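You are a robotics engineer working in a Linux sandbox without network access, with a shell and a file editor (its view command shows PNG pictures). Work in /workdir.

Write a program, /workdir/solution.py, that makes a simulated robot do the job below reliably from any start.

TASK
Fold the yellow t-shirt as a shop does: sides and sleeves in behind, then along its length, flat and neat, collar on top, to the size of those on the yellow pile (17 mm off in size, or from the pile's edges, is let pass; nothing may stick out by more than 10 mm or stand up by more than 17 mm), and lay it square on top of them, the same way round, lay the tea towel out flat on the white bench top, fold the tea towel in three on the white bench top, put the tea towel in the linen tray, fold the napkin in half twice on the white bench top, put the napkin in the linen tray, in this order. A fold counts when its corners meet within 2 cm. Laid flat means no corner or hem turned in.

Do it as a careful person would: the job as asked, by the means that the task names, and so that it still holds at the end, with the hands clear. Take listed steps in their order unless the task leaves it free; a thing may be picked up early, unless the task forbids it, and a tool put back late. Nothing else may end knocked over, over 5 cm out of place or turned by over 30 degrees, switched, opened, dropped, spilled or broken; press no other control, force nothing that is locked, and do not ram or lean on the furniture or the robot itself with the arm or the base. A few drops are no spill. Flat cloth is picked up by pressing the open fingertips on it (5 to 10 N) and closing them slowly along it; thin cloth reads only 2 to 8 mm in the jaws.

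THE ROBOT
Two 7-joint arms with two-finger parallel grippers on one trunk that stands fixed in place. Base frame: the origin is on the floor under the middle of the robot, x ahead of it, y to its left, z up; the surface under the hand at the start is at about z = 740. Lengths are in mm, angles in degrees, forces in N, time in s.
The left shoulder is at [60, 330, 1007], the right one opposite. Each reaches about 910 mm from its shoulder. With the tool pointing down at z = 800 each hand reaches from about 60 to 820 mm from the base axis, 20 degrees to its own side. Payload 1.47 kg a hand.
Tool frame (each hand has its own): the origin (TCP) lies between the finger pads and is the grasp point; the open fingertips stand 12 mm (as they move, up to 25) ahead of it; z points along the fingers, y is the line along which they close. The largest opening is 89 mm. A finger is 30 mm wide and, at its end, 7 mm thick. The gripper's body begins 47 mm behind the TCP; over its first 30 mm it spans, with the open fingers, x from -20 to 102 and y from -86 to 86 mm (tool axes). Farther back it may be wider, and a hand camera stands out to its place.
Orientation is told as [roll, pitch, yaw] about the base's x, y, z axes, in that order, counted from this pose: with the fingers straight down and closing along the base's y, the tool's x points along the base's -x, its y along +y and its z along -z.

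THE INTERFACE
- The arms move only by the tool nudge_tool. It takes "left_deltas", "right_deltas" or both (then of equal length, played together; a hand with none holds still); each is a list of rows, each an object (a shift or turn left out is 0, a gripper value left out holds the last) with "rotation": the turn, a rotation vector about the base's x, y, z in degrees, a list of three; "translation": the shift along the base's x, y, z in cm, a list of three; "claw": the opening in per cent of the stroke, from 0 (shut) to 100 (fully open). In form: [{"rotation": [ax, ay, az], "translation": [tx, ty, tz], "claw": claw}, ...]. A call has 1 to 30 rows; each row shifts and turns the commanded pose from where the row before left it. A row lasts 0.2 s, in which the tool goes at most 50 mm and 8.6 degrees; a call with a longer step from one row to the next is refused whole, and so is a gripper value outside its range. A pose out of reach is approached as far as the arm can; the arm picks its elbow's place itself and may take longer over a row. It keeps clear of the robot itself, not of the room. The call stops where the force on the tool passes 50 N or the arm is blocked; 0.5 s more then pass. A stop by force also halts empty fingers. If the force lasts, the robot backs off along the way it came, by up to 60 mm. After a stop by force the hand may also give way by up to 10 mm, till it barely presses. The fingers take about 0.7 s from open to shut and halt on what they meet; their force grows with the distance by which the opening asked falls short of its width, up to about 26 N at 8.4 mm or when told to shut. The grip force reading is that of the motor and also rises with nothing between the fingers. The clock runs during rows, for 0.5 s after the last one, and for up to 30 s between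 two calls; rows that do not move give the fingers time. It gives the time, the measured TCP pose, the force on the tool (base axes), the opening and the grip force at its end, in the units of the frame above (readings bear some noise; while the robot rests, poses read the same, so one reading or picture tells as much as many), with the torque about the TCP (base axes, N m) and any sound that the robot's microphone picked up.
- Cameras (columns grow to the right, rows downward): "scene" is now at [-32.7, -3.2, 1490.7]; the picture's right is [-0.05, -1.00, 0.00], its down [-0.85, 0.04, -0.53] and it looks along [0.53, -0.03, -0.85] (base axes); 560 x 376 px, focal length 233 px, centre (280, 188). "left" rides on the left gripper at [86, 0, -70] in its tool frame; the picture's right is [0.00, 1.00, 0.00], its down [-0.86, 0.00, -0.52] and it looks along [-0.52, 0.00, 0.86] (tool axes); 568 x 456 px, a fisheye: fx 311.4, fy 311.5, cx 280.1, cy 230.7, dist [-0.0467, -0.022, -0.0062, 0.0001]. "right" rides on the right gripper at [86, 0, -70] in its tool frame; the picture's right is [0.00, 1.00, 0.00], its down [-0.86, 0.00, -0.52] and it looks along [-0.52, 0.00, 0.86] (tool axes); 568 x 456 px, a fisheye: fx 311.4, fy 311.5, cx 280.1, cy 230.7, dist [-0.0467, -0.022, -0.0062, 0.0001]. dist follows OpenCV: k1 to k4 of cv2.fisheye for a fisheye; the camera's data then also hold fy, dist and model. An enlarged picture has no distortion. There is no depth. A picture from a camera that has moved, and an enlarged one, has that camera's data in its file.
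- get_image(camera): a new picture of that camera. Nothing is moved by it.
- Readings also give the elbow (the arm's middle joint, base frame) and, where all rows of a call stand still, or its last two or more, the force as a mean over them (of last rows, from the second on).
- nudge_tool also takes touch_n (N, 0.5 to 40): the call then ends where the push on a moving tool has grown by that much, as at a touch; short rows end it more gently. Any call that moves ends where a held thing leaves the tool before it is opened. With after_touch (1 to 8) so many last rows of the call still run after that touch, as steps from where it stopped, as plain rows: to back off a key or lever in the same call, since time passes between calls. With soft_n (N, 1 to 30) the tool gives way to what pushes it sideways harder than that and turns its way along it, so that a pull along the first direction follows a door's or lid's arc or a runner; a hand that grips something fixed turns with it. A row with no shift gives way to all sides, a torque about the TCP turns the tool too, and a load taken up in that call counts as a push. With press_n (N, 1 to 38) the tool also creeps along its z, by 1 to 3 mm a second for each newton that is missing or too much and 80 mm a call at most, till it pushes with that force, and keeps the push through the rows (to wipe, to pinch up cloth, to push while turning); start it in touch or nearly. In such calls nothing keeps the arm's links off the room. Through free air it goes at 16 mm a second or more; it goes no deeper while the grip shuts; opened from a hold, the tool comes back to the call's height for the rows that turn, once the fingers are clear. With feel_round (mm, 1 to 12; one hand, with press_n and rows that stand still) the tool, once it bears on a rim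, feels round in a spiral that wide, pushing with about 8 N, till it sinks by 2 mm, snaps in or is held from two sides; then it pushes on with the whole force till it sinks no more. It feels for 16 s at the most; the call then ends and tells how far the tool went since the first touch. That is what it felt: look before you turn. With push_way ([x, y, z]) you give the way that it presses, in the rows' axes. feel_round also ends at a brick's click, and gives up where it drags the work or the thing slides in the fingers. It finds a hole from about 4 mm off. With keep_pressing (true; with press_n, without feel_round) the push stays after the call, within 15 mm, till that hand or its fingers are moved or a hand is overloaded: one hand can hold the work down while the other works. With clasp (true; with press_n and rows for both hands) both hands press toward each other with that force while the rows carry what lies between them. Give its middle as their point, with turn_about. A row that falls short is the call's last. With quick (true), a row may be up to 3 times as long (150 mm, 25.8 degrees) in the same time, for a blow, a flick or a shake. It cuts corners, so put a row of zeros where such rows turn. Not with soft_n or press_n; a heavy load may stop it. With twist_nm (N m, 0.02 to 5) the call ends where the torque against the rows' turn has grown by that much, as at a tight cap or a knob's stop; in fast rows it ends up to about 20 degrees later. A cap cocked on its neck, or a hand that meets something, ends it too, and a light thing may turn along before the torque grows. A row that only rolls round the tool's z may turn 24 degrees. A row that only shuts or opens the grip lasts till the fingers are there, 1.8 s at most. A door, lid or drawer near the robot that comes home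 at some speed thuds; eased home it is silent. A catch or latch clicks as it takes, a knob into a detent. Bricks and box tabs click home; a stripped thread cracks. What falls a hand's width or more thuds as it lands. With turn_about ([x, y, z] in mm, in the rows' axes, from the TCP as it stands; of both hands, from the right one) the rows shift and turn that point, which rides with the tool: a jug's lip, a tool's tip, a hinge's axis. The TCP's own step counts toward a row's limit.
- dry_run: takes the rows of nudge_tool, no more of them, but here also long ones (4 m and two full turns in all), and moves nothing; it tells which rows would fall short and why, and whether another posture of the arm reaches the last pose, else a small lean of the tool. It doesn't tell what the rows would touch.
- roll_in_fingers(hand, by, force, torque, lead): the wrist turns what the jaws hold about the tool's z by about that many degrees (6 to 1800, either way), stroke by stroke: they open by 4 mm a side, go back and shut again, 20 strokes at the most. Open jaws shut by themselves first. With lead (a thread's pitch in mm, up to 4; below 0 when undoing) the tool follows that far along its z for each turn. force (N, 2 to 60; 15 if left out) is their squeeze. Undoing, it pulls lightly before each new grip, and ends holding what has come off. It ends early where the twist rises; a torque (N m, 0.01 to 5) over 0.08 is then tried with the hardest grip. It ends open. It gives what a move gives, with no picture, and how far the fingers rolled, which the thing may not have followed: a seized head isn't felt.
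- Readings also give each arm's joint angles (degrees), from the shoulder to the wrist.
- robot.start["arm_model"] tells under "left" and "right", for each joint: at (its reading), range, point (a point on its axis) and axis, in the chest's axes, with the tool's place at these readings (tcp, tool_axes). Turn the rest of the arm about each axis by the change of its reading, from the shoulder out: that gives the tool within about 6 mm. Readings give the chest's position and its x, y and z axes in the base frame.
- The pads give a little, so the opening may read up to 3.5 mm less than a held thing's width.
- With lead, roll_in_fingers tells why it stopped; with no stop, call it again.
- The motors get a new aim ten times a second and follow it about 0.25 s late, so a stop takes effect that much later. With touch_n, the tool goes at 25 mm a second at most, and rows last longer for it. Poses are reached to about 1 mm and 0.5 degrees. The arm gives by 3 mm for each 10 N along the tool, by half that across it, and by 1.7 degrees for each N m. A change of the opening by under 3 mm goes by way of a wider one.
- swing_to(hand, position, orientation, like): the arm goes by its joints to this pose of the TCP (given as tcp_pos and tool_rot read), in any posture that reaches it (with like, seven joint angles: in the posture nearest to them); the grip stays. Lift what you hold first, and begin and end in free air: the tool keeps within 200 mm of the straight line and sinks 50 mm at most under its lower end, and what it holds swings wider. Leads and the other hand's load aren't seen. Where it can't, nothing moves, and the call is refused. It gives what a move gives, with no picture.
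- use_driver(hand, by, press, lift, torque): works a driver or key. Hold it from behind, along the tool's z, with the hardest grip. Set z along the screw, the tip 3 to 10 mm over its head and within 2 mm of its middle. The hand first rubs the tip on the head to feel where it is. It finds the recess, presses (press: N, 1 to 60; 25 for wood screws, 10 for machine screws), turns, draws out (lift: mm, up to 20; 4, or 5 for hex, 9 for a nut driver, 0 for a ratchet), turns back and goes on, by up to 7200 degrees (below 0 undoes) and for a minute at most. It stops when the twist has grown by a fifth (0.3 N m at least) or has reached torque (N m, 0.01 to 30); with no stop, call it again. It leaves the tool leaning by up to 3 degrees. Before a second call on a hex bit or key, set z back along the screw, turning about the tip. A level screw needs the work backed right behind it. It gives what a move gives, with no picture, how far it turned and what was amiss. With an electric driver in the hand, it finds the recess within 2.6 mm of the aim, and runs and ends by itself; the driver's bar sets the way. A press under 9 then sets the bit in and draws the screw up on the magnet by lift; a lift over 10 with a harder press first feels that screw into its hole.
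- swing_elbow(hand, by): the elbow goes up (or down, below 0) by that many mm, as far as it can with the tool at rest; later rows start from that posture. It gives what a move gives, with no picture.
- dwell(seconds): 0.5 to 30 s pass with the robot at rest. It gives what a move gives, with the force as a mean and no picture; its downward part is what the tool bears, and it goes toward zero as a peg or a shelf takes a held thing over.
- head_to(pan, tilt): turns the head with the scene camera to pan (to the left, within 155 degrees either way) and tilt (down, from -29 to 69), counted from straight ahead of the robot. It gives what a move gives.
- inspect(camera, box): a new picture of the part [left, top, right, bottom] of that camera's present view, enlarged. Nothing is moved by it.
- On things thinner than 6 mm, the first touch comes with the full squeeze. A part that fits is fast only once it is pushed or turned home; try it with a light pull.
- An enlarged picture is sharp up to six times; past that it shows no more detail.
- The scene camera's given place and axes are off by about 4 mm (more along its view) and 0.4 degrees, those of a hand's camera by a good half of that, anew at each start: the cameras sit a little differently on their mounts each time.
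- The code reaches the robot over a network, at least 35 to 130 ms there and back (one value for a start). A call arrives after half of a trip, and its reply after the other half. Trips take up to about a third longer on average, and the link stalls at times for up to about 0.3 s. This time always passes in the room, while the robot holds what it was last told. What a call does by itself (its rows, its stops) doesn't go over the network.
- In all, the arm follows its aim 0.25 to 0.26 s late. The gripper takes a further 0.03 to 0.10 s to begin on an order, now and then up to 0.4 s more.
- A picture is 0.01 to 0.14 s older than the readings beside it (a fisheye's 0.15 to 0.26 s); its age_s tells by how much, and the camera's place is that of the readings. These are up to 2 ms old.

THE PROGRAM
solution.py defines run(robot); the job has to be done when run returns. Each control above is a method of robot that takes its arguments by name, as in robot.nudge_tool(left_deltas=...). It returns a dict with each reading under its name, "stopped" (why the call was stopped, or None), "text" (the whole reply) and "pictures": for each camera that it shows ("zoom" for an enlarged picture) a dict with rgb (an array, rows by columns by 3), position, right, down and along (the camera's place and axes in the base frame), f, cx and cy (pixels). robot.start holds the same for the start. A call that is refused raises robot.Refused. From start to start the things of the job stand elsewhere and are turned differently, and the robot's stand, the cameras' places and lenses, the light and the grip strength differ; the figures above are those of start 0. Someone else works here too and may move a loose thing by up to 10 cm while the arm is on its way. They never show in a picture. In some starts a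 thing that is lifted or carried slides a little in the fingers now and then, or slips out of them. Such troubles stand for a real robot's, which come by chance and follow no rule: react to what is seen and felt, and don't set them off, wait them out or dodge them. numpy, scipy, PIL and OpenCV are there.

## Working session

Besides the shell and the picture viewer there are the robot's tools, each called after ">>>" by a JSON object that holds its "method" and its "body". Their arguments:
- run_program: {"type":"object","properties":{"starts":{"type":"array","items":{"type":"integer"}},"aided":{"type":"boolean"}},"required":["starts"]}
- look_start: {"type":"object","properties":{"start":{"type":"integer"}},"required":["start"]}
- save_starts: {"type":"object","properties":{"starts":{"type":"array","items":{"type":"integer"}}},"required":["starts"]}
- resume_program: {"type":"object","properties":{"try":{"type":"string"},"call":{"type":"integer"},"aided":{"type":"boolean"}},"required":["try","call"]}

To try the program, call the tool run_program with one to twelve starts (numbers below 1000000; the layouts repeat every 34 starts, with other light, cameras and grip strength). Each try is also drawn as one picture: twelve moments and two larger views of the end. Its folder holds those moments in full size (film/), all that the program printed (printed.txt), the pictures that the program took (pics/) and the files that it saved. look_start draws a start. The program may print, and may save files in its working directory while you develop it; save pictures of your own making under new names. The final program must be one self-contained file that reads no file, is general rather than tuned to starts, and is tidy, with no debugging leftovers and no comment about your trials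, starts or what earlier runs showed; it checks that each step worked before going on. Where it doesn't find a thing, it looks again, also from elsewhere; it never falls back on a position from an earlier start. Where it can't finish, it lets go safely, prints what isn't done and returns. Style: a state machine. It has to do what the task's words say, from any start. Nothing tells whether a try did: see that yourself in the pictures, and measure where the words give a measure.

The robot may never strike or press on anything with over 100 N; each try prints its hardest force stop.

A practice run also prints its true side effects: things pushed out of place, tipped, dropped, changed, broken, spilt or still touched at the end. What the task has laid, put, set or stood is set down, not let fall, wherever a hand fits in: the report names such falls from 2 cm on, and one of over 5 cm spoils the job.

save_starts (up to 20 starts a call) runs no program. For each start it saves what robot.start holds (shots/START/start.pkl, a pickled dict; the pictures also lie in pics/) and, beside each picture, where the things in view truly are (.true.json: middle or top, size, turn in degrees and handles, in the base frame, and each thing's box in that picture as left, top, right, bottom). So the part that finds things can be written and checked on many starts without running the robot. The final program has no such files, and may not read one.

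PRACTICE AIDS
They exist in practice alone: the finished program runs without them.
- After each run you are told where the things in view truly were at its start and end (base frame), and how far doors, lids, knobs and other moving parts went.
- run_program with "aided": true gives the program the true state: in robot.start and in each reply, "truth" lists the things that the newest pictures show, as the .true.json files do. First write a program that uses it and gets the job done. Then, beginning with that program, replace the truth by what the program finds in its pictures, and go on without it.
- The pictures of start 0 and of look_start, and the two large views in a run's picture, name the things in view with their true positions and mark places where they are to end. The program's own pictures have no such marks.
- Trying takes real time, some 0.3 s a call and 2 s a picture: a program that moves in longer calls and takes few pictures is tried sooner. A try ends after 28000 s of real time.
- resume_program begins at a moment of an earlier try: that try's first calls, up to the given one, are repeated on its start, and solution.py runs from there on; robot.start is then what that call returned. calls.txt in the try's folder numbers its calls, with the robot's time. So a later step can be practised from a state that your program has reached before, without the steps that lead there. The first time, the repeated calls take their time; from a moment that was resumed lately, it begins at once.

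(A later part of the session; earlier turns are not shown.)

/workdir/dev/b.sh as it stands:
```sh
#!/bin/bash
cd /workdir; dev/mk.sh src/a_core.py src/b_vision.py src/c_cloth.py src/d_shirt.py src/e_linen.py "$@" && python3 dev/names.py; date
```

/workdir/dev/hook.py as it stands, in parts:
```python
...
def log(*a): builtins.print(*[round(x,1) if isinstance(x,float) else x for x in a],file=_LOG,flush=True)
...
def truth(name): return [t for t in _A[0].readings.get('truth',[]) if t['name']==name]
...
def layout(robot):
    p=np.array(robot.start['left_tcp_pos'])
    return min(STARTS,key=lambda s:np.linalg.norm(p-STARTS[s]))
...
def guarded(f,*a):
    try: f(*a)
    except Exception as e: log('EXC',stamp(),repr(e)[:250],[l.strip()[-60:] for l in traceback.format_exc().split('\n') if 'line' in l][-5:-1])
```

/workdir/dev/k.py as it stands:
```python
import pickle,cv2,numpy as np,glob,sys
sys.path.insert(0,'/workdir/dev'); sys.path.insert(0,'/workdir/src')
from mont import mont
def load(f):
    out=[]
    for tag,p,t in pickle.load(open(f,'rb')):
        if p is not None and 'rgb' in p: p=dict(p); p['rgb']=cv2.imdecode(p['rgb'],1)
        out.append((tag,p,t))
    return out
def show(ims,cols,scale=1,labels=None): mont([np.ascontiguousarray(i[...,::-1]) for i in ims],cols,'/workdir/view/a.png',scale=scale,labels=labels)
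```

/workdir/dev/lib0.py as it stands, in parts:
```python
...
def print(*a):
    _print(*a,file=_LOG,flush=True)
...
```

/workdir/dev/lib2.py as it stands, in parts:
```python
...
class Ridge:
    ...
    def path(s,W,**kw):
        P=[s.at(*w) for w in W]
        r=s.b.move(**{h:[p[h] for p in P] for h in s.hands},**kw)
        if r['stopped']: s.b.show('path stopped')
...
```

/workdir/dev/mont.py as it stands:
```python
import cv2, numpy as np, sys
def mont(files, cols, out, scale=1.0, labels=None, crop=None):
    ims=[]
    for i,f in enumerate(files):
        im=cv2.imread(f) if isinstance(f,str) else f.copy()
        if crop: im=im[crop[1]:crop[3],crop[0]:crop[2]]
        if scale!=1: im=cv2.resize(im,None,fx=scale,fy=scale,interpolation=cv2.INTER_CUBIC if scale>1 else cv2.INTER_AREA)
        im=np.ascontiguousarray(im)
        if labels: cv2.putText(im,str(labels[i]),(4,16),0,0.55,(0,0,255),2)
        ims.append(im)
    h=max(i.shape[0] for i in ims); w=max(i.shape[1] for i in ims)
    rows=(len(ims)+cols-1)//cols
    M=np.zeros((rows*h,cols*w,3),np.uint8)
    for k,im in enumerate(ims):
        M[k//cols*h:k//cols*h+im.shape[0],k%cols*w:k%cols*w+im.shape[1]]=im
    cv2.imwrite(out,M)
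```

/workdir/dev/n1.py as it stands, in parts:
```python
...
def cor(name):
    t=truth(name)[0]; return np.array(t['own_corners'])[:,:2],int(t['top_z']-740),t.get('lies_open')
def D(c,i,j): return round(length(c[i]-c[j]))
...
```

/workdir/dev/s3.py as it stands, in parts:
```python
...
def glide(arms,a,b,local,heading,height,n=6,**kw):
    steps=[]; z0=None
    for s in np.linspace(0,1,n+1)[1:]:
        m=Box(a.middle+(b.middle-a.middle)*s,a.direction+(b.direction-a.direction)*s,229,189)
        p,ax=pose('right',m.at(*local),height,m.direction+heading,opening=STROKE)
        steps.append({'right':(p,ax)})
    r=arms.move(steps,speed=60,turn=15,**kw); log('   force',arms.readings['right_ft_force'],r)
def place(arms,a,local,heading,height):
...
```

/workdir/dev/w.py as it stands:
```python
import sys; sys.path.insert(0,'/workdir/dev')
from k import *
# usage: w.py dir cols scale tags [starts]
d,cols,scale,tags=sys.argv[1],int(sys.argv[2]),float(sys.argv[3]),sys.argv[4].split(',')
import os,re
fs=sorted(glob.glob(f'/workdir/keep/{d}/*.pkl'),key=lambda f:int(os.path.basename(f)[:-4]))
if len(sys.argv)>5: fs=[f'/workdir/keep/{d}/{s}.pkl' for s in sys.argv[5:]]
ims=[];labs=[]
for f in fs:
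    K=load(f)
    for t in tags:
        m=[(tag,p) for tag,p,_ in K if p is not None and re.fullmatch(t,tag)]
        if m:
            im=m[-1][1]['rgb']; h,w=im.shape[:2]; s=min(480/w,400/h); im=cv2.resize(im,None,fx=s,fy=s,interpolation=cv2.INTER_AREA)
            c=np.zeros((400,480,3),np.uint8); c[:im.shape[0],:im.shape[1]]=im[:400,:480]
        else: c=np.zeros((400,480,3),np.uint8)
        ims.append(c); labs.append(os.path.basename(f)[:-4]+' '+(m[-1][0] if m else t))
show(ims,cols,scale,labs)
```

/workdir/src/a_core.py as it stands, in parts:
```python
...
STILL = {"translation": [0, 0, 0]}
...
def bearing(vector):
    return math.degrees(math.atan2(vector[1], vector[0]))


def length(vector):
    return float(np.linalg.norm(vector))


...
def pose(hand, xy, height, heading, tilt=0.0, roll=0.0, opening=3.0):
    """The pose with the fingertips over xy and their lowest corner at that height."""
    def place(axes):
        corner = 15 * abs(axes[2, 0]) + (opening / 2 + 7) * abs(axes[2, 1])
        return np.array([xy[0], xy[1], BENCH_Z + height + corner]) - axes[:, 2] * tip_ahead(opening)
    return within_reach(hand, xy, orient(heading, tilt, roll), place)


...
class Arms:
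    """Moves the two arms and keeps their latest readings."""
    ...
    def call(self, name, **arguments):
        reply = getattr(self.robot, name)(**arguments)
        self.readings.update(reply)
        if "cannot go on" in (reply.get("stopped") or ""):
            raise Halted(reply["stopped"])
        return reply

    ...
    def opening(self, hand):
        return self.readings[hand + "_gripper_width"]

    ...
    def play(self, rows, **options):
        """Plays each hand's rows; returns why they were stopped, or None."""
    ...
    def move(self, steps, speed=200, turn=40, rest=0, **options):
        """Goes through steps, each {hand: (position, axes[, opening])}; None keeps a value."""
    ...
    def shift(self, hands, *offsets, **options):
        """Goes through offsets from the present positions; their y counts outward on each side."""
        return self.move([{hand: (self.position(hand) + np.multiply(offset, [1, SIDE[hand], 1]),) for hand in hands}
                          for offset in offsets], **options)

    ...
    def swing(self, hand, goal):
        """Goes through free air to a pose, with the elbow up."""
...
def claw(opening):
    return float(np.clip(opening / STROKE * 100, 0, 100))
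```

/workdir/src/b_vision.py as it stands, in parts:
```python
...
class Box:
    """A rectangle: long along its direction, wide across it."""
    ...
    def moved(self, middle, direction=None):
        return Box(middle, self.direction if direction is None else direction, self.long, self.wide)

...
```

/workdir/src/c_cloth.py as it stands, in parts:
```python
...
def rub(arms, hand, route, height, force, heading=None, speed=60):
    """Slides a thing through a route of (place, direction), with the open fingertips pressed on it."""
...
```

View /workdir/view/b.png

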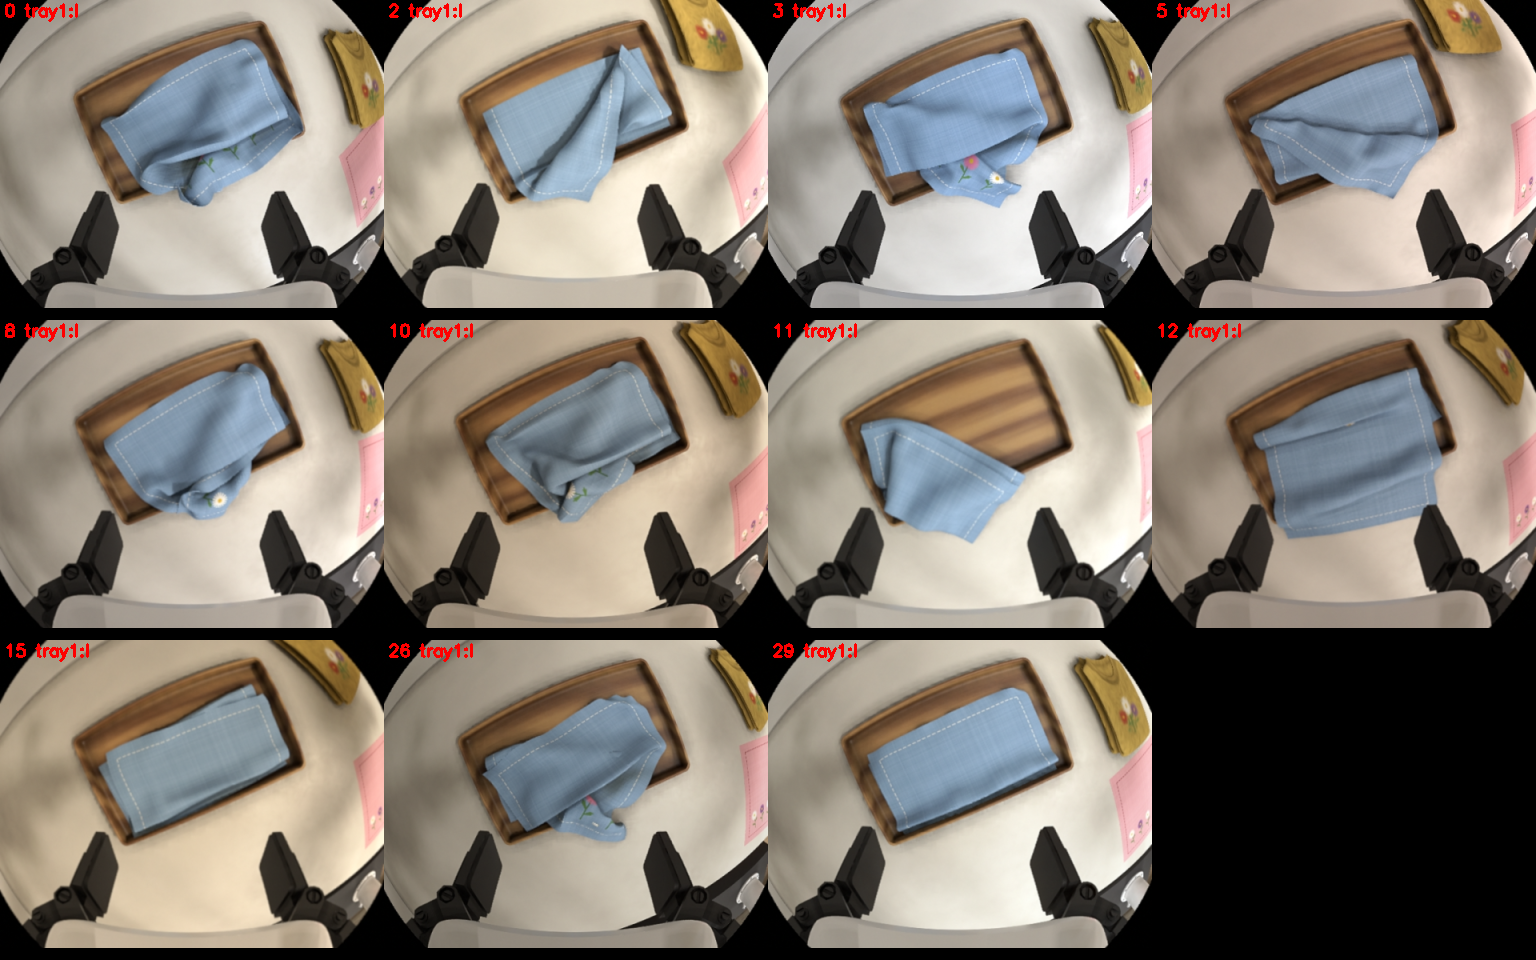

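View /workdir/view/a.png

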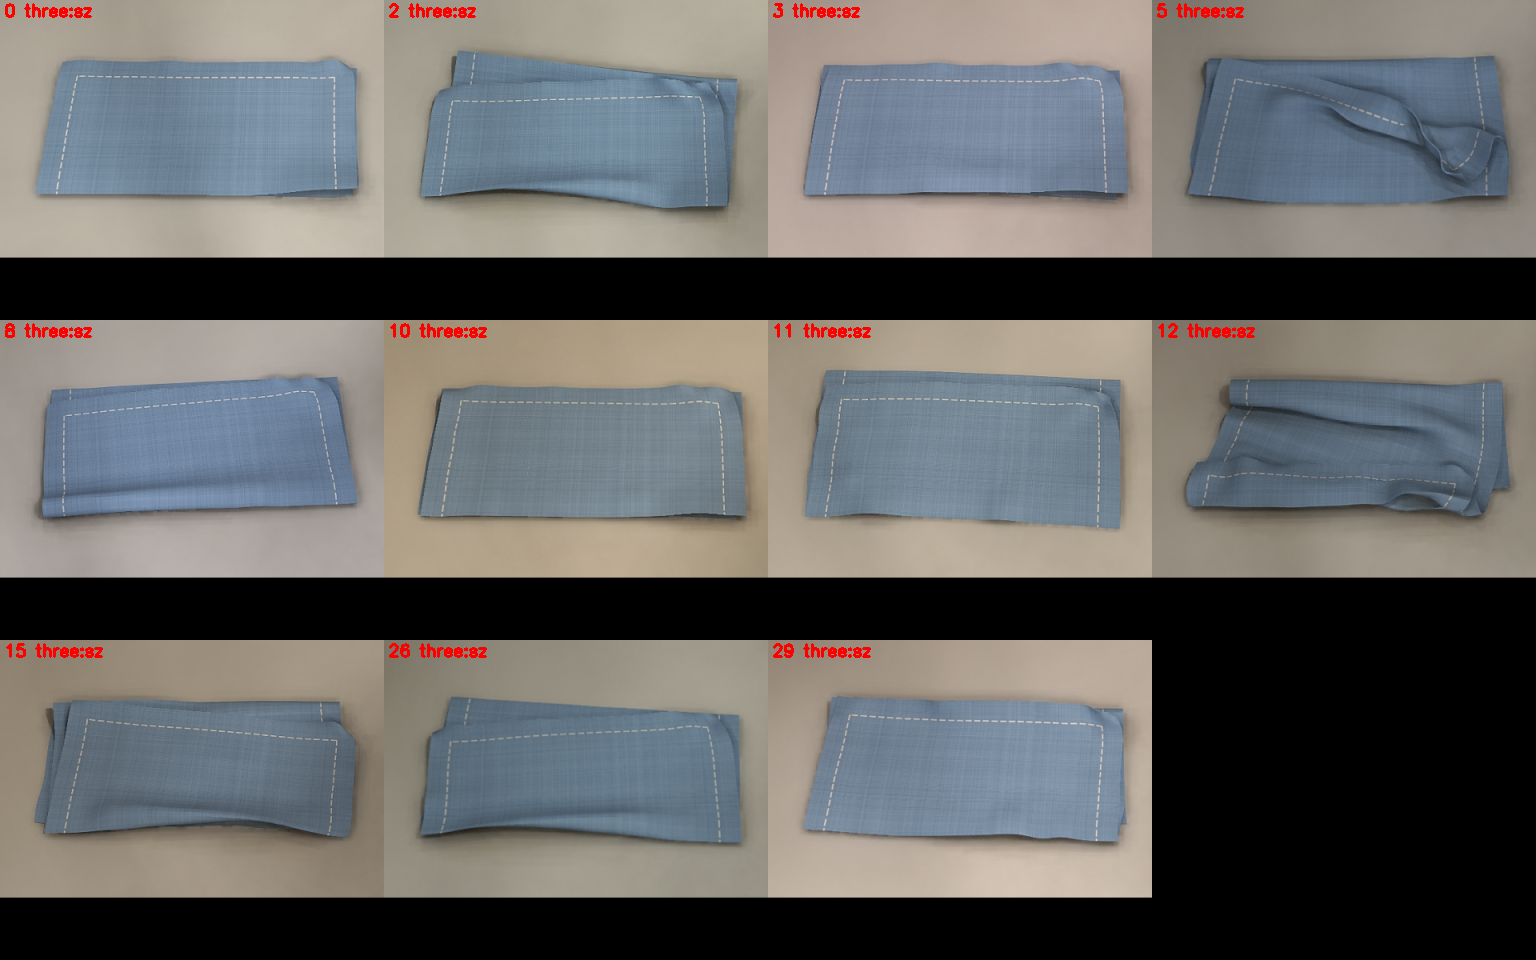

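```bash
cd /workdir && python3 dev/w.py r26 4 0.8 'flat:l' && cp view/a.png view/b.png; python3 dev/w.py r26 6 0.55 'slid:sz,half:sz,quart:sz' 0 2 3 5 8 10 11 15 26 29; ls runs/026_start8/film | head -20
```

```text
00_0s.png
01_20s.png
02_32s.png
03_59s.png
04_82s.png
05_104s.png
06_126s.png
07_161s.png
08_197s.png
09_246s.png
10_284s.png
11_350s.png
```

View /workdir/view/b.png

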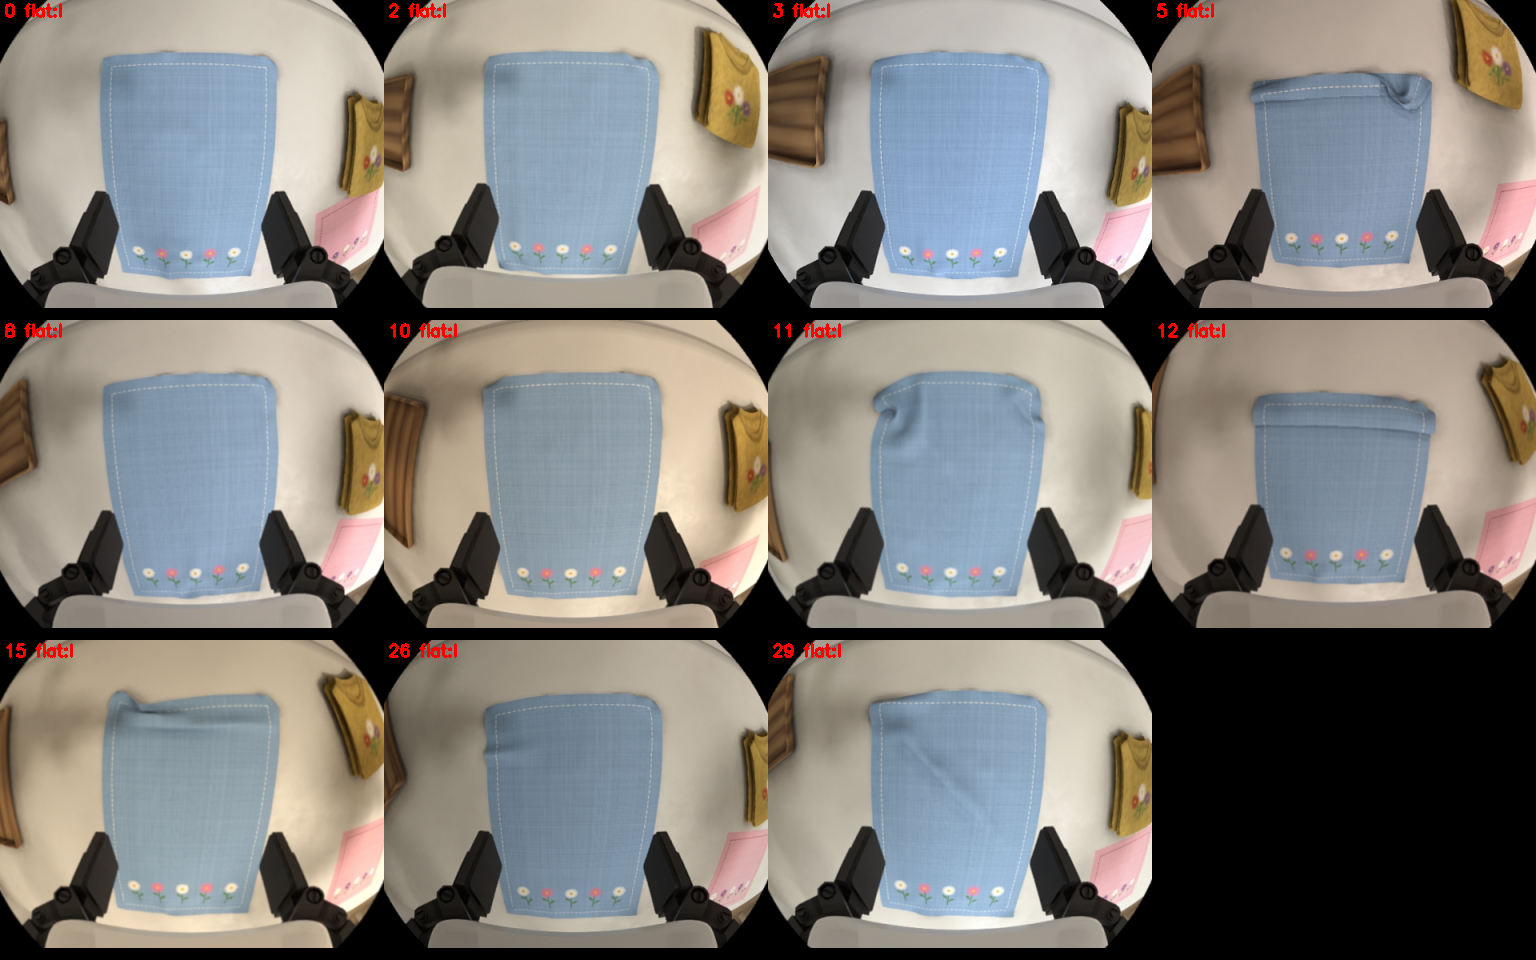

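View /workdir/view/a.png

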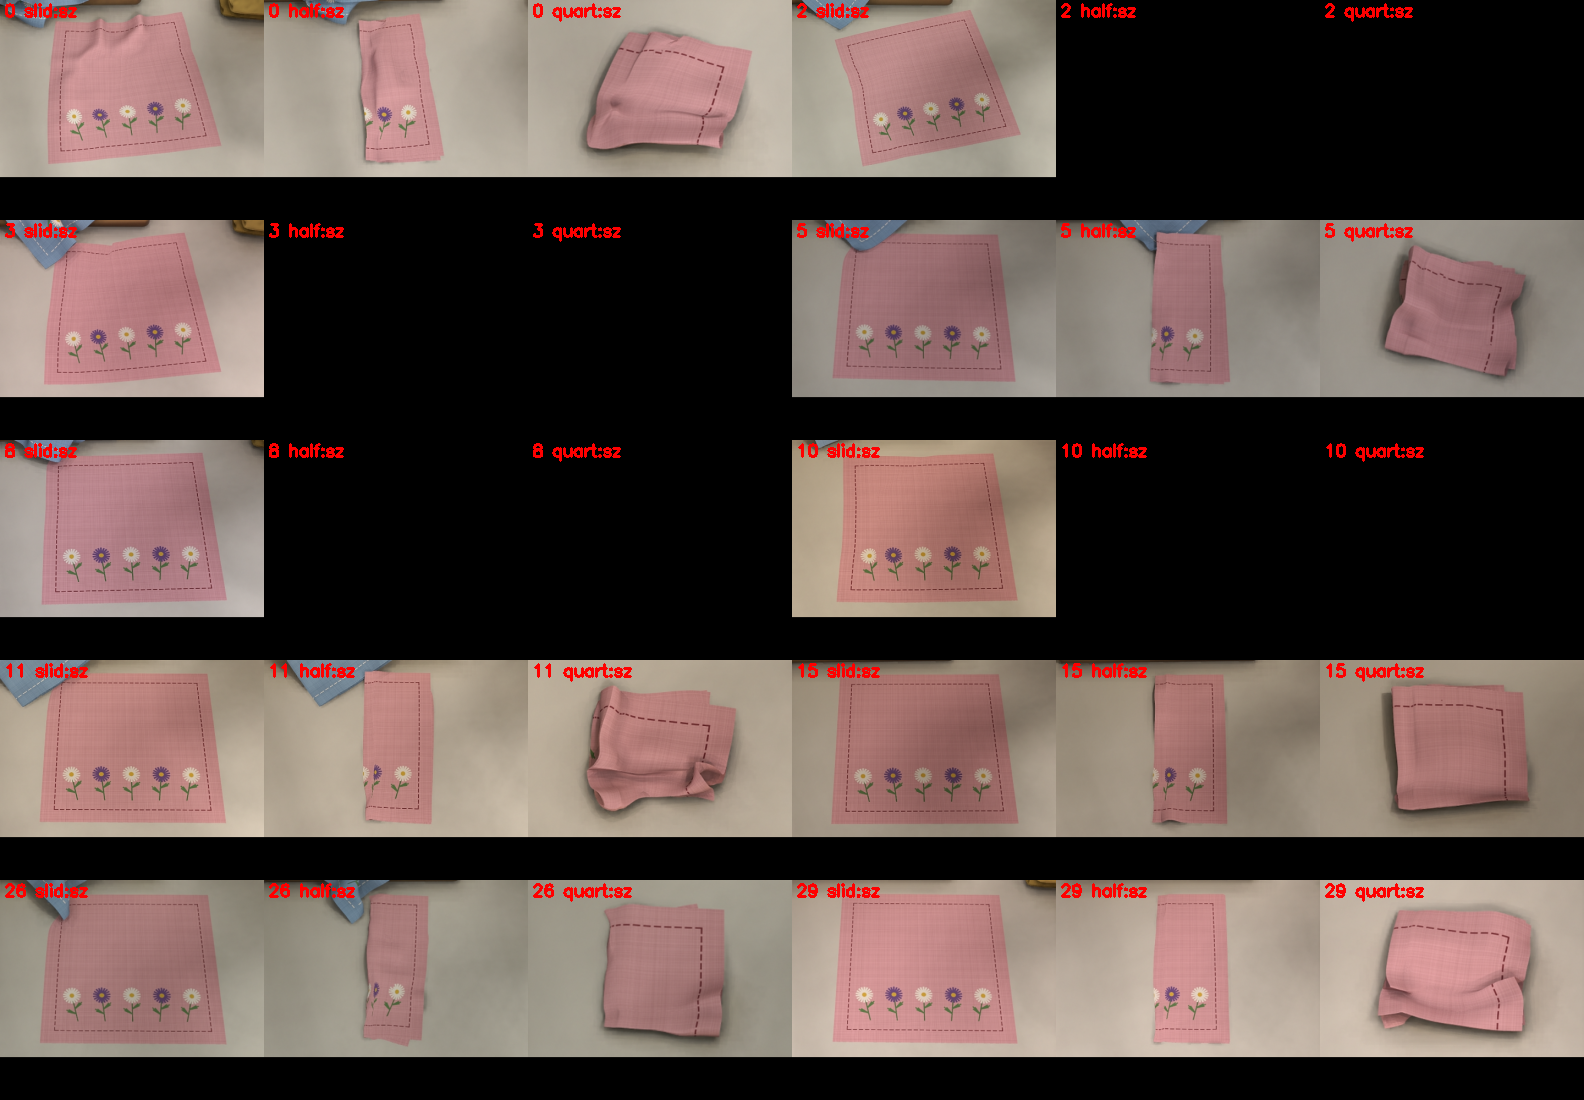

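```bash
cd /workdir && python3 - <<'E'
import cv2,numpy as np
ims=[cv2.imread(f'runs/026_start{s}/film/'+sorted(__import__('os').listdir(f'runs/026_start{s}/film'))[-1]) for s in (8,10)]
print(ims[0].shape)
cv2.imwrite('view/a.png',np.hstack(ims))
E
grep -n "" runs/026_start0/calls.txt | sed -n '60,125p' | cut -c1-110; cat dev/hook.py
```

```text
(400, 640, 3)
60:60 114.2 s nudge_tool
61:61 118.2 s nudge_tool
62:62 119.3 s nudge_tool
63:63 125.2 s nudge_tool
64:64 126.4 s nudge_tool
65:65 127.5 s nudge_tool
66:66 128.6 s nudge_tool
67:67 130.2 s nudge_tool
68:68 131.9 s swing_to
69:69 134.0 s swing_to
70:70 134.1 s get_image
71:71 134.2 s inspect
72:72 136.5 s swing_to
73:73 138.0 s nudge_tool
74:74 138.1 s get_image
75:75 140.7 s swing_to
76:76 144.7 s swing_to
77:77 148.3 s swing_to
78:78 149.5 s nudge_tool
79:79 151.1 s nudge_tool
80:80 155.8 s nudge_tool
81:81 157.2 s nudge_tool
82:82 163.3 s nudge_tool
83:83 164.5 s nudge_tool
84:84 166.9 s nudge_tool
85:85 167.7 s nudge_tool
86:86 172.6 s swing_to
87:87 177.1 s swing_to
88:88 177.2 s get_image
89:89 177.4 s inspect
90:90 179.6 s swing_to
91:91 181.2 s nudge_tool
92:92 183.1 s nudge_tool
93:93 184.3 s nudge_tool
94:94 191.1 s nudge_tool
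95:95 192.4 s nudge_tool
96:96 193.6 s nudge_tool
97:97 195.6 s nudge_tool
98:98 198.7 s swing_to
99:99 200.3 s nudge_tool
100:100 200.5 s get_image
101:101 203.5 s swing_to
102:102 207.2 s swing_to
103:103 208.4 s nudge_tool
104:104 210.0 s nudge_tool
105:105 215.7 s nudge_tool
106:106 221.7 s nudge_tool
107:107 223.7 s nudge_tool
108:108 226.3 s nudge_tool
109:109 229.5 s nudge_tool
110:110 230.7 s nudge_tool
111:111 232.1 s nudge_tool
112:112 233.8 s nudge_tool
113:113 237.1 s swing_to
114:114 240.3 s swing_to
115:115 241.9 s swing_to
116:116 243.4 s nudge_tool
117:117 243.5 s get_image
118:118 244.9 s nudge_tool
119:119 246.8 s swing_to
120:120 246.9 s get_image
121:121 247.0 s inspect
122:122 249.9 s swing_to
123:123 251.4 s nudge_tool
124:124 252.7 s nudge_tool
125:125 259.3 s nudge_tool
# ---- dev hooks
import time, pickle, builtins, traceback
np.set_printoptions(precision=1, suppress=True, linewidth=200)
_LOG=open('log.txt','w'); _T0=time.time(); _KEEP=[]; _A=[None]; TAG=['']
def log(*a): builtins.print(*[round(x,1) if isinstance(x,float) else x for x in a],file=_LOG,flush=True)
def stamp(): return f"[{_A[0].readings['clock']:.0f}/{time.time()-_T0:.0f}]"
def truth(name): return [t for t in _A[0].readings.get('truth',[]) if t['name']==name]
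def dump(): pickle.dump(_KEEP,open('keep.pkl','wb'))
STARTS= {0: [440, 466, 1000], 1: [425, 183, 1073], 2: [460, 446, 985], 3: [408, 220, 1031], 4: [410, 214, 1024], 5: [503, 418, 1041], 6: [404, 226, 1078], 7: [389, 346, 1063], 8: [387, 254, 1074], 9: [381, 420, 1063], 10: [426, 425, 1087], 11: [410, 215, 1065], 12: [477, 450, 1014], 13: [410, 214, 1041], 14: [391, 248, 1068], 15: [482, 370, 1012], 16: [428, 175, 1076], 17: [476, 407, 1068], 18: [425, 323, 1002], 19: [417, 200, 1075], 20: [431, 261, 1078], 21: [500, 414, 996], 22: [415, 205, 1053], 23: [419, 379, 1087], 24: [442, 371, 987], 25: [419, 197, 1023], 26: [426, 266, 1012], 27: [419, 196, 1075], 28: [452, 454, 1009], 29: [484, 420, 999], 30: [468, 234, 982], 31: [451, 404, 1087], 32: [456, 450, 1048], 33: [443, 230, 979]}
def layout(robot):
    p=np.array(robot.start['left_tcp_pos'])
    return min(STARTS,key=lambda s:np.linalg.norm(p-STARTS[s]))
_call=Arms.call
def _logged(self,name,**kw):
    _A[0]=self
    r=_call(self,name,**kw)
    st=r.get('stopped')
    if st and 'as much as was asked' not in st: log('  STOP',stamp(),TAG[0],name,st[:130])
    tx=r.get('text') or ''
    if not st and 'short' in tx: log('  SHORT',stamp(),TAG[0],tx[max(0,tx.index('short')-80):][:220].replace('\n',' '))
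    if name in('get_image','inspect'):
        p=dict(r['pictures']['zoom' if name=='inspect' else kw['camera']]); p['rgb']=cv2.imencode('.png',np.ascontiguousarray(p['rgb']))[1]
        _KEEP.append((TAG[0]+':'+kw['camera'][0]+('z' if name=='inspect' else ''),p,r.get('truth')))
    if kw.get('press_n')==2.5: log('  pinch',stamp(),*[f"{h[0]}{self.opening(h)}" for h in HANDS if h+'_deltas' in kw])
    return r
Arms.call=_logged
def note(tag,obj): _KEEP.append((tag,None,obj))
def bx(b): return f"({b.middle[0]:.0f},{b.middle[1]:.0f}) {b.direction:.1f}deg {b.long:.0f}x{b.wide:.0f}"
Box.__repr__=bx
def guarded(f,*a):
    try: f(*a)
    except Exception as e: log('EXC',stamp(),repr(e)[:250],[l.strip()[-60:] for l in traceback.format_exc().split('\n') if 'line' in l][-5:-1])
```

View /workdir/view/a.png

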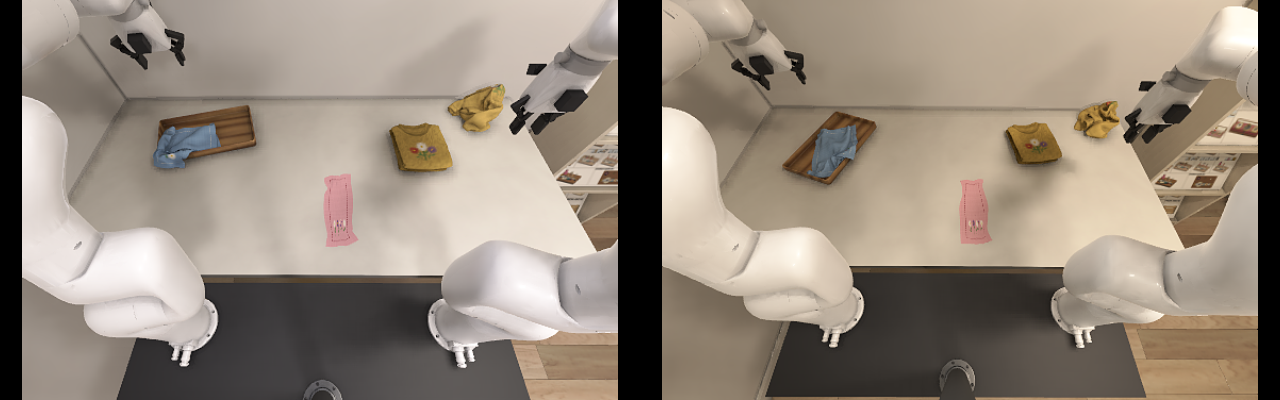

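```bash
cd /workdir && cat dev/k.py | head -40; python3 - <<'E'
import sys; sys.path.insert(0,'dev')
from k import *
ims=[]
for s,t in ((10,'slid:sz'),(12,'slid:sz'),(8,'slid:sz'),(11,'half:sz'),(29,'half:sz'),(15,'half:sz')):
    K=load(f'keep/r26/{s}.pkl'); p=[p for tag,p,_ in K if tag==t][-1]; print(p['rgb'].shape); ims.append(p['rgb'])
h=min(i.shape[0] for i in ims); w=min(i.shape[1] for i in ims)
a=np.vstack([np.hstack([i[:h,:w] for i in ims[:3]]),np.hstack([i[:h,:w] for i in ims[3:]])])
cv2.imwrite('view/a.png',a[:,:,::-1])
E
```

```text
import pickle,cv2,numpy as np,glob,sys
sys.path.insert(0,'/workdir/dev'); sys.path.insert(0,'/workdir/src')
from mont import mont
def load(f):
    out=[]
    for tag,p,t in pickle.load(open(f,'rb')):
        if p is not None and 'rgb' in p: p=dict(p); p['rgb']=cv2.imdecode(p['rgb'],1)
        out.append((tag,p,t))
    return out
def show(ims,cols,scale=1,labels=None): mont([np.ascontiguousarray(i[...,::-1]) for i in ims],cols,'/workdir/view/a.png',scale=scale,labels=labels)
(376, 560, 3)
(376, 560, 3)
(376, 560, 3)
(376, 560, 3)
(376, 560, 3)
(376, 560, 3)
```

View /workdir/view/a.png

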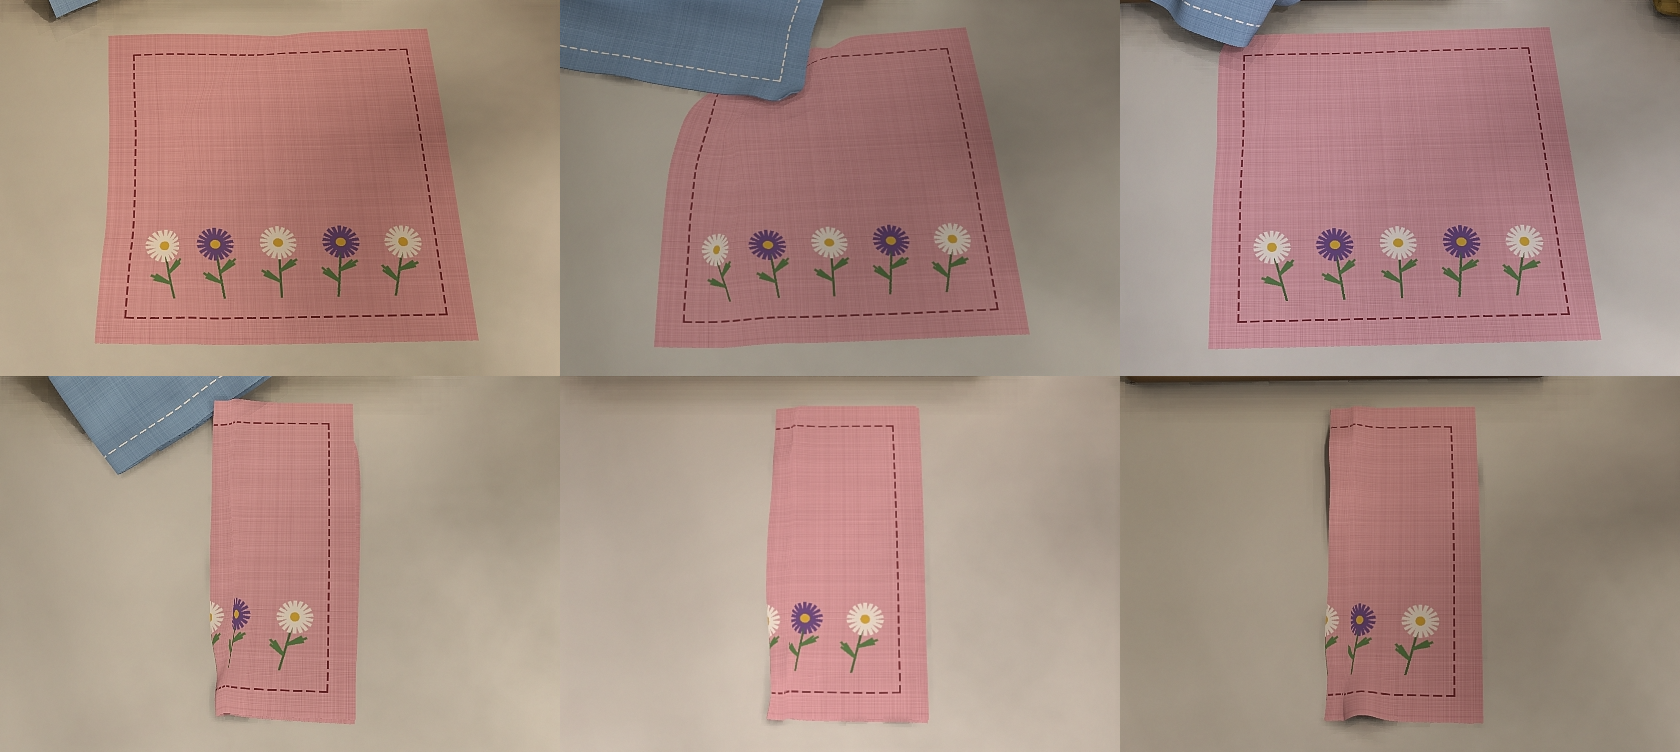

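```bash
cd /workdir && cat src/a_core.py | sed -n 1,186p
```

```text
"""Fold the t-shirt onto its pile, then fold the tea towel and the napkin into the linen tray.

Lengths are in mm and angles in degrees, in the base frame; heights count from the bench top.
A cloth is folded by pinching up a ridge along the fold line, lifting it and laying it over.
"""
import math

import cv2
import numpy as np
from scipy.optimize import least_squares
from scipy.spatial.transform import Rotation

HANDS = ("left", "right")
SIDE = {"left": 1, "right": -1}
SHOULDER = {hand: np.array([60.0, 330.0 * SIDE[hand], 1007.0]) for hand in HANDS}
WRIST_REACH = 628.0
STROKE = 89.0
BENCH_Z = 740.0
HELD = 0.6                                  # the jaws read more than this with cloth in them
STILL = {"translation": [0, 0, 0]}


class Failed(Exception):
    """A step did not work; the text tells what is amiss."""


class Halted(Exception):
    """The robot takes no more orders."""


# ---------------------------------------------------------------- geometry

def unit(degrees):
    return np.array([math.cos(math.radians(degrees)), math.sin(math.radians(degrees))])


def bearing(vector):
    return math.degrees(math.atan2(vector[1], vector[0]))


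def length(vector):
    return float(np.linalg.norm(vector))


def nearest(angle, to=0.0, period=360.0):
    """The angle, shifted by whole periods to lie nearest to another."""
    return to + (angle - to + period / 2) % period - period / 2


def orient(heading, tilt=0.0, roll=0.0):
    """Tool axes. The heading is the camera's side; the fingers close square to it.

    A tilt points the fingers toward the heading, a roll to its left.
    """
    return Rotation.from_euler("yxz", [-tilt, roll, heading], degrees=True).as_matrix() @ np.diag([1.0, -1.0, -1.0])


def tip_ahead(opening):
    return float(np.interp(opening, [0, 20, 35, 53, 70, 89], [25, 24.8, 23.8, 21.5, 17.8, 12]))


def wrist_distance(hand, position, axes):
    flange = position - axes[:, 2] * 247
    aside = SHOULDER[hand] - flange
    aside -= axes[:, 2] * (aside @ axes[:, 2])
    return length(flange + aside / length(aside) * 76 - SHOULDER[hand])


def within_reach(hand, xy, axes, place):
    """The pose place(axes), with the fingers leaning away from the shoulder as far as the reach needs."""
    hinge = np.r_[unit(bearing(np.asarray(xy) - SHOULDER[hand][:2]) - 90), 0]
    for lean in range(0, 58, 2):
        leaning = Rotation.from_rotvec(hinge * lean, degrees=True).as_matrix() @ axes
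        position = place(leaning)
        if wrist_distance(hand, position, leaning) <= WRIST_REACH:
            break
    return position, leaning


def pose(hand, xy, height, heading, tilt=0.0, roll=0.0, opening=3.0):
    """The pose with the fingertips over xy and their lowest corner at that height."""
    def place(axes):
        corner = 15 * abs(axes[2, 0]) + (opening / 2 + 7) * abs(axes[2, 1])
        return np.array([xy[0], xy[1], BENCH_Z + height + corner]) - axes[:, 2] * tip_ahead(opening)
    return within_reach(hand, xy, orient(heading, tilt, roll), place)


def viewpoint(hand, xy, height, heading, distance):
    """The pose from which the hand's camera sees a point clear of the fingers."""
    sight = np.array([-math.sin(math.radians(18)), 0, math.cos(math.radians(18))])
    def place(axes):
        return np.array([xy[0], xy[1], BENCH_Z + height]) - axes @ (sight * distance + [86, 0, -70])
    return within_reach(hand, xy, orient(heading, 18), place)


def roll_pitch_yaw(axes):
    return Rotation.from_matrix(axes @ orient(180)).as_euler("xyz", degrees=True)


# ---------------------------------------------------------------- arms

class Arms:
    """Moves the two arms and keeps their latest readings."""

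    def __init__(self, robot):
        self.robot = robot
        self.readings = dict(robot.start)

    def call(self, name, **arguments):
        reply = getattr(self.robot, name)(**arguments)
        self.readings.update(reply)
        if "cannot go on" in (reply.get("stopped") or ""):
            raise Halted(reply["stopped"])
        return reply

    def position(self, hand):
        return np.array(self.readings[hand + "_tcp_pos"], float)

    def axes(self, hand):
        return Rotation.from_euler("xyz", self.readings[hand + "_tool_rot"], degrees=True).as_matrix() @ orient(180)

    def opening(self, hand):
        return self.readings[hand + "_gripper_width"]

    def tip(self, hand):
        return self.position(hand) + self.axes(hand)[:, 2] * tip_ahead(self.opening(hand))

    def play(self, rows, **options):
        """Plays each hand's rows; returns why they were stopped, or None."""
        for first in range(0, len(next(iter(rows.values()))), 30):
            part = {hand + "_deltas": own[first:first + 30] for hand, own in rows.items()}
            stopped = self.call("nudge_tool", **part, **options)["stopped"]
            if stopped:
                return stopped
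        return None

    def move(self, steps, speed=200, turn=40, rest=0, **options):
        """Goes through steps, each {hand: (position, axes[, opening])}; None keeps a value."""
        now = {hand: (self.position(hand), self.axes(hand)) for hand in steps[0]}
        rows = {hand: [] for hand in now}
        for step in steps:
            legs, count = {}, 1
            for hand, goal in step.items():
                position, axes, opening = (tuple(goal) + (None, None))[:3]
                position = now[hand][0] if position is None else np.asarray(position, float)
                axes = now[hand][1] if axes is None else axes
                shift = position - now[hand][0]
                spin = Rotation.from_matrix(axes @ now[hand][1].T).as_rotvec(degrees=True)
                count = max(count, math.ceil(length(shift) / speed / 0.2), math.ceil(length(spin) / turn / 0.2))
                legs[hand], now[hand] = (shift, spin, opening), (position, axes)
            for hand, (shift, spin, opening) in legs.items():
                row = {"translation": (shift / count / 10).tolist(), "rotation": (spin / count).tolist()}
                if opening is not None:
                    row["claw"] = claw(opening)
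                rows[hand] += [row] * count
        return self.play({hand: own + [STILL] * rest for hand, own in rows.items()}, **options)

    def shift(self, hands, *offsets, **options):
        """Goes through offsets from the present positions; their y counts outward on each side."""
        return self.move([{hand: (self.position(hand) + np.multiply(offset, [1, SIDE[hand], 1]),) for hand in hands}
                          for offset in offsets], **options)

    def open(self, hands, opening):
        self.move([{hand: (None, None, opening) for hand in hands}], rest=1)

    def swing(self, hand, goal):
        """Goes through free air to a pose, with the elbow up."""
        position, axes = goal[:2]
        angles = roll_pitch_yaw(axes)
        wrist = bearing(position - axes[:, 2] * 150 - SHOULDER[hand])
        like = [-SIDE[hand] * wrist, 20, 0, 100, 0, 60, (SIDE[hand] * (angles[2] - wrist)) % 360 - 180]
        self.call("swing_to", hand=hand, position=np.asarray(position, float).tolist(), orientation=angles.tolist(),
                  like=[float(angle) for angle in like])

    def stow(self, hands=HANDS):
        """Takes the hands out of the scene camera's way."""
        for hand in hands:
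            goal = np.array([470.0, 500.0 * SIDE[hand], 1030.0])
            if length(self.position(hand) - goal) > 10:
                self.swing(hand, (goal, orient(0)))


def claw(opening):
    return float(np.clip(opening / STROKE * 100, 0, 100))
```

```bash
cd /workdir && cat > dev/e1.py <<'E'
V=[(72,9,0,6.5,0),(72,3.2,0,6.5,0),(72,3.2,2,6.5,0),(72,20,0,5,0),(72,9,0,2.5,0),(72,3.2,0,9,0),(72,9,0,6.5,16),(72,3.2,0,6.5,16),(44,9,0,6.5,0),(44,3.2,0,6.5,0),(86,6,0,6.5,0),(72,9,0,6.5,35)]
STS=[0,2,3,5,8,10,11,12,15,17,26,29]
def nap(arms):
    arms.call('get_image',camera='scene'); t=truth('napkin')
    if not t: arms.call('get_image',camera='right'); t=truth('napkin')
    t=t[0]; return np.array(t['own_corners'])[:,:2],t['top_z']-740
def job(arms):
    i=STS.index(layout(arms.robot)); arms.call('head_to',pan=-25,tilt=58)
    c,top=nap(arms); m=c.mean(0); d=bearing(c[3]+c[2]-c[1]-c[0]); b=Box(m,d,270,270); h='right'
    if i%2:
        b2=b.moved(m+[0,50],d); rub(arms,h,[(s.at(0,45),s.direction) for s in (b,b2)],0,2.0,heading=-90); c,top=nap(arms); b=Box(c.mean(0),d,270,270)
    for k,(u,v) in enumerate([(0,-65),(0,65),(-95,-65),(-95,65),(95,65),(95,-65)]):
        n=(i+5*k)%12; op,step,hold,f,tilt=V[n]; xy=b.at(u,v)
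        at=lambda z:{h:(*pose(h,xy,z,d,tilt,0,op),op)}
        if k==0: arms.swing(h,at(70)[h])
        arms.move([at(25)],rest=2); arms.move([at(4)],speed=130,rest=2); _,t0=nap(arms)
        widths=np.linspace(op,5.6,max(1,round((op-5.6)/step))+1)[1:]; creep={"translation":[0,0,-0.01]}
        rows=[STILL]*7+[r for w in widths for r in [dict(creep,claw=claw(w))]+[creep]*hold]+[creep]
        arms.play({h:rows},press_n=f); fz=arms.readings['right_ft_force'][2]
        arms.play({h:[STILL,{"claw":0},STILL]},press_n=2.4); w=arms.opening(h); _,t1=nap(arms)
        arms.play({h:[STILL]+[dict(creep,claw=claw(x)) for x in np.linspace(8,op+3,10)]+[STILL]*2},press_n=3.5)
        arms.shift([h],(0,0,25)); c,t2=nap(arms)
        log('V',n,V[n],'slid',i%2,'k',k,'w',w,'fz',fz,'tops',t0,t1,t2,'sides',[round(length(c[j]-c[(j+1)%4])) for j in range(4)])
def run(robot): guarded(job,Arms(robot))
E
dev/b.sh dev/hook.py dev/e1.py; cat dev/post.sh
```

```text
built
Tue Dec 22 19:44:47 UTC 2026
#!/bin/bash
# post.sh N : keep the pickles of run N and print its logs
cd /workdir; date; n=$(printf %03d $1); mkdir -p keep/r$1
for d in $(ls -d runs/${n}_start* | sort -t t -k3 -n); do s=${d##*start}; cp $d/keep.pkl keep/r$1/$s.pkl 2>/dev/null; cat $d/log.txt | sed -e 's/array//g' -e 's/np.float64//g' -e 's/\.0\b//g' -e 's/, /,/g' | awk '/^  pinch/{printf " p(%s %s)",$3,$4; next}{printf "\n%s",$0}' | cut -c1-330; done
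```

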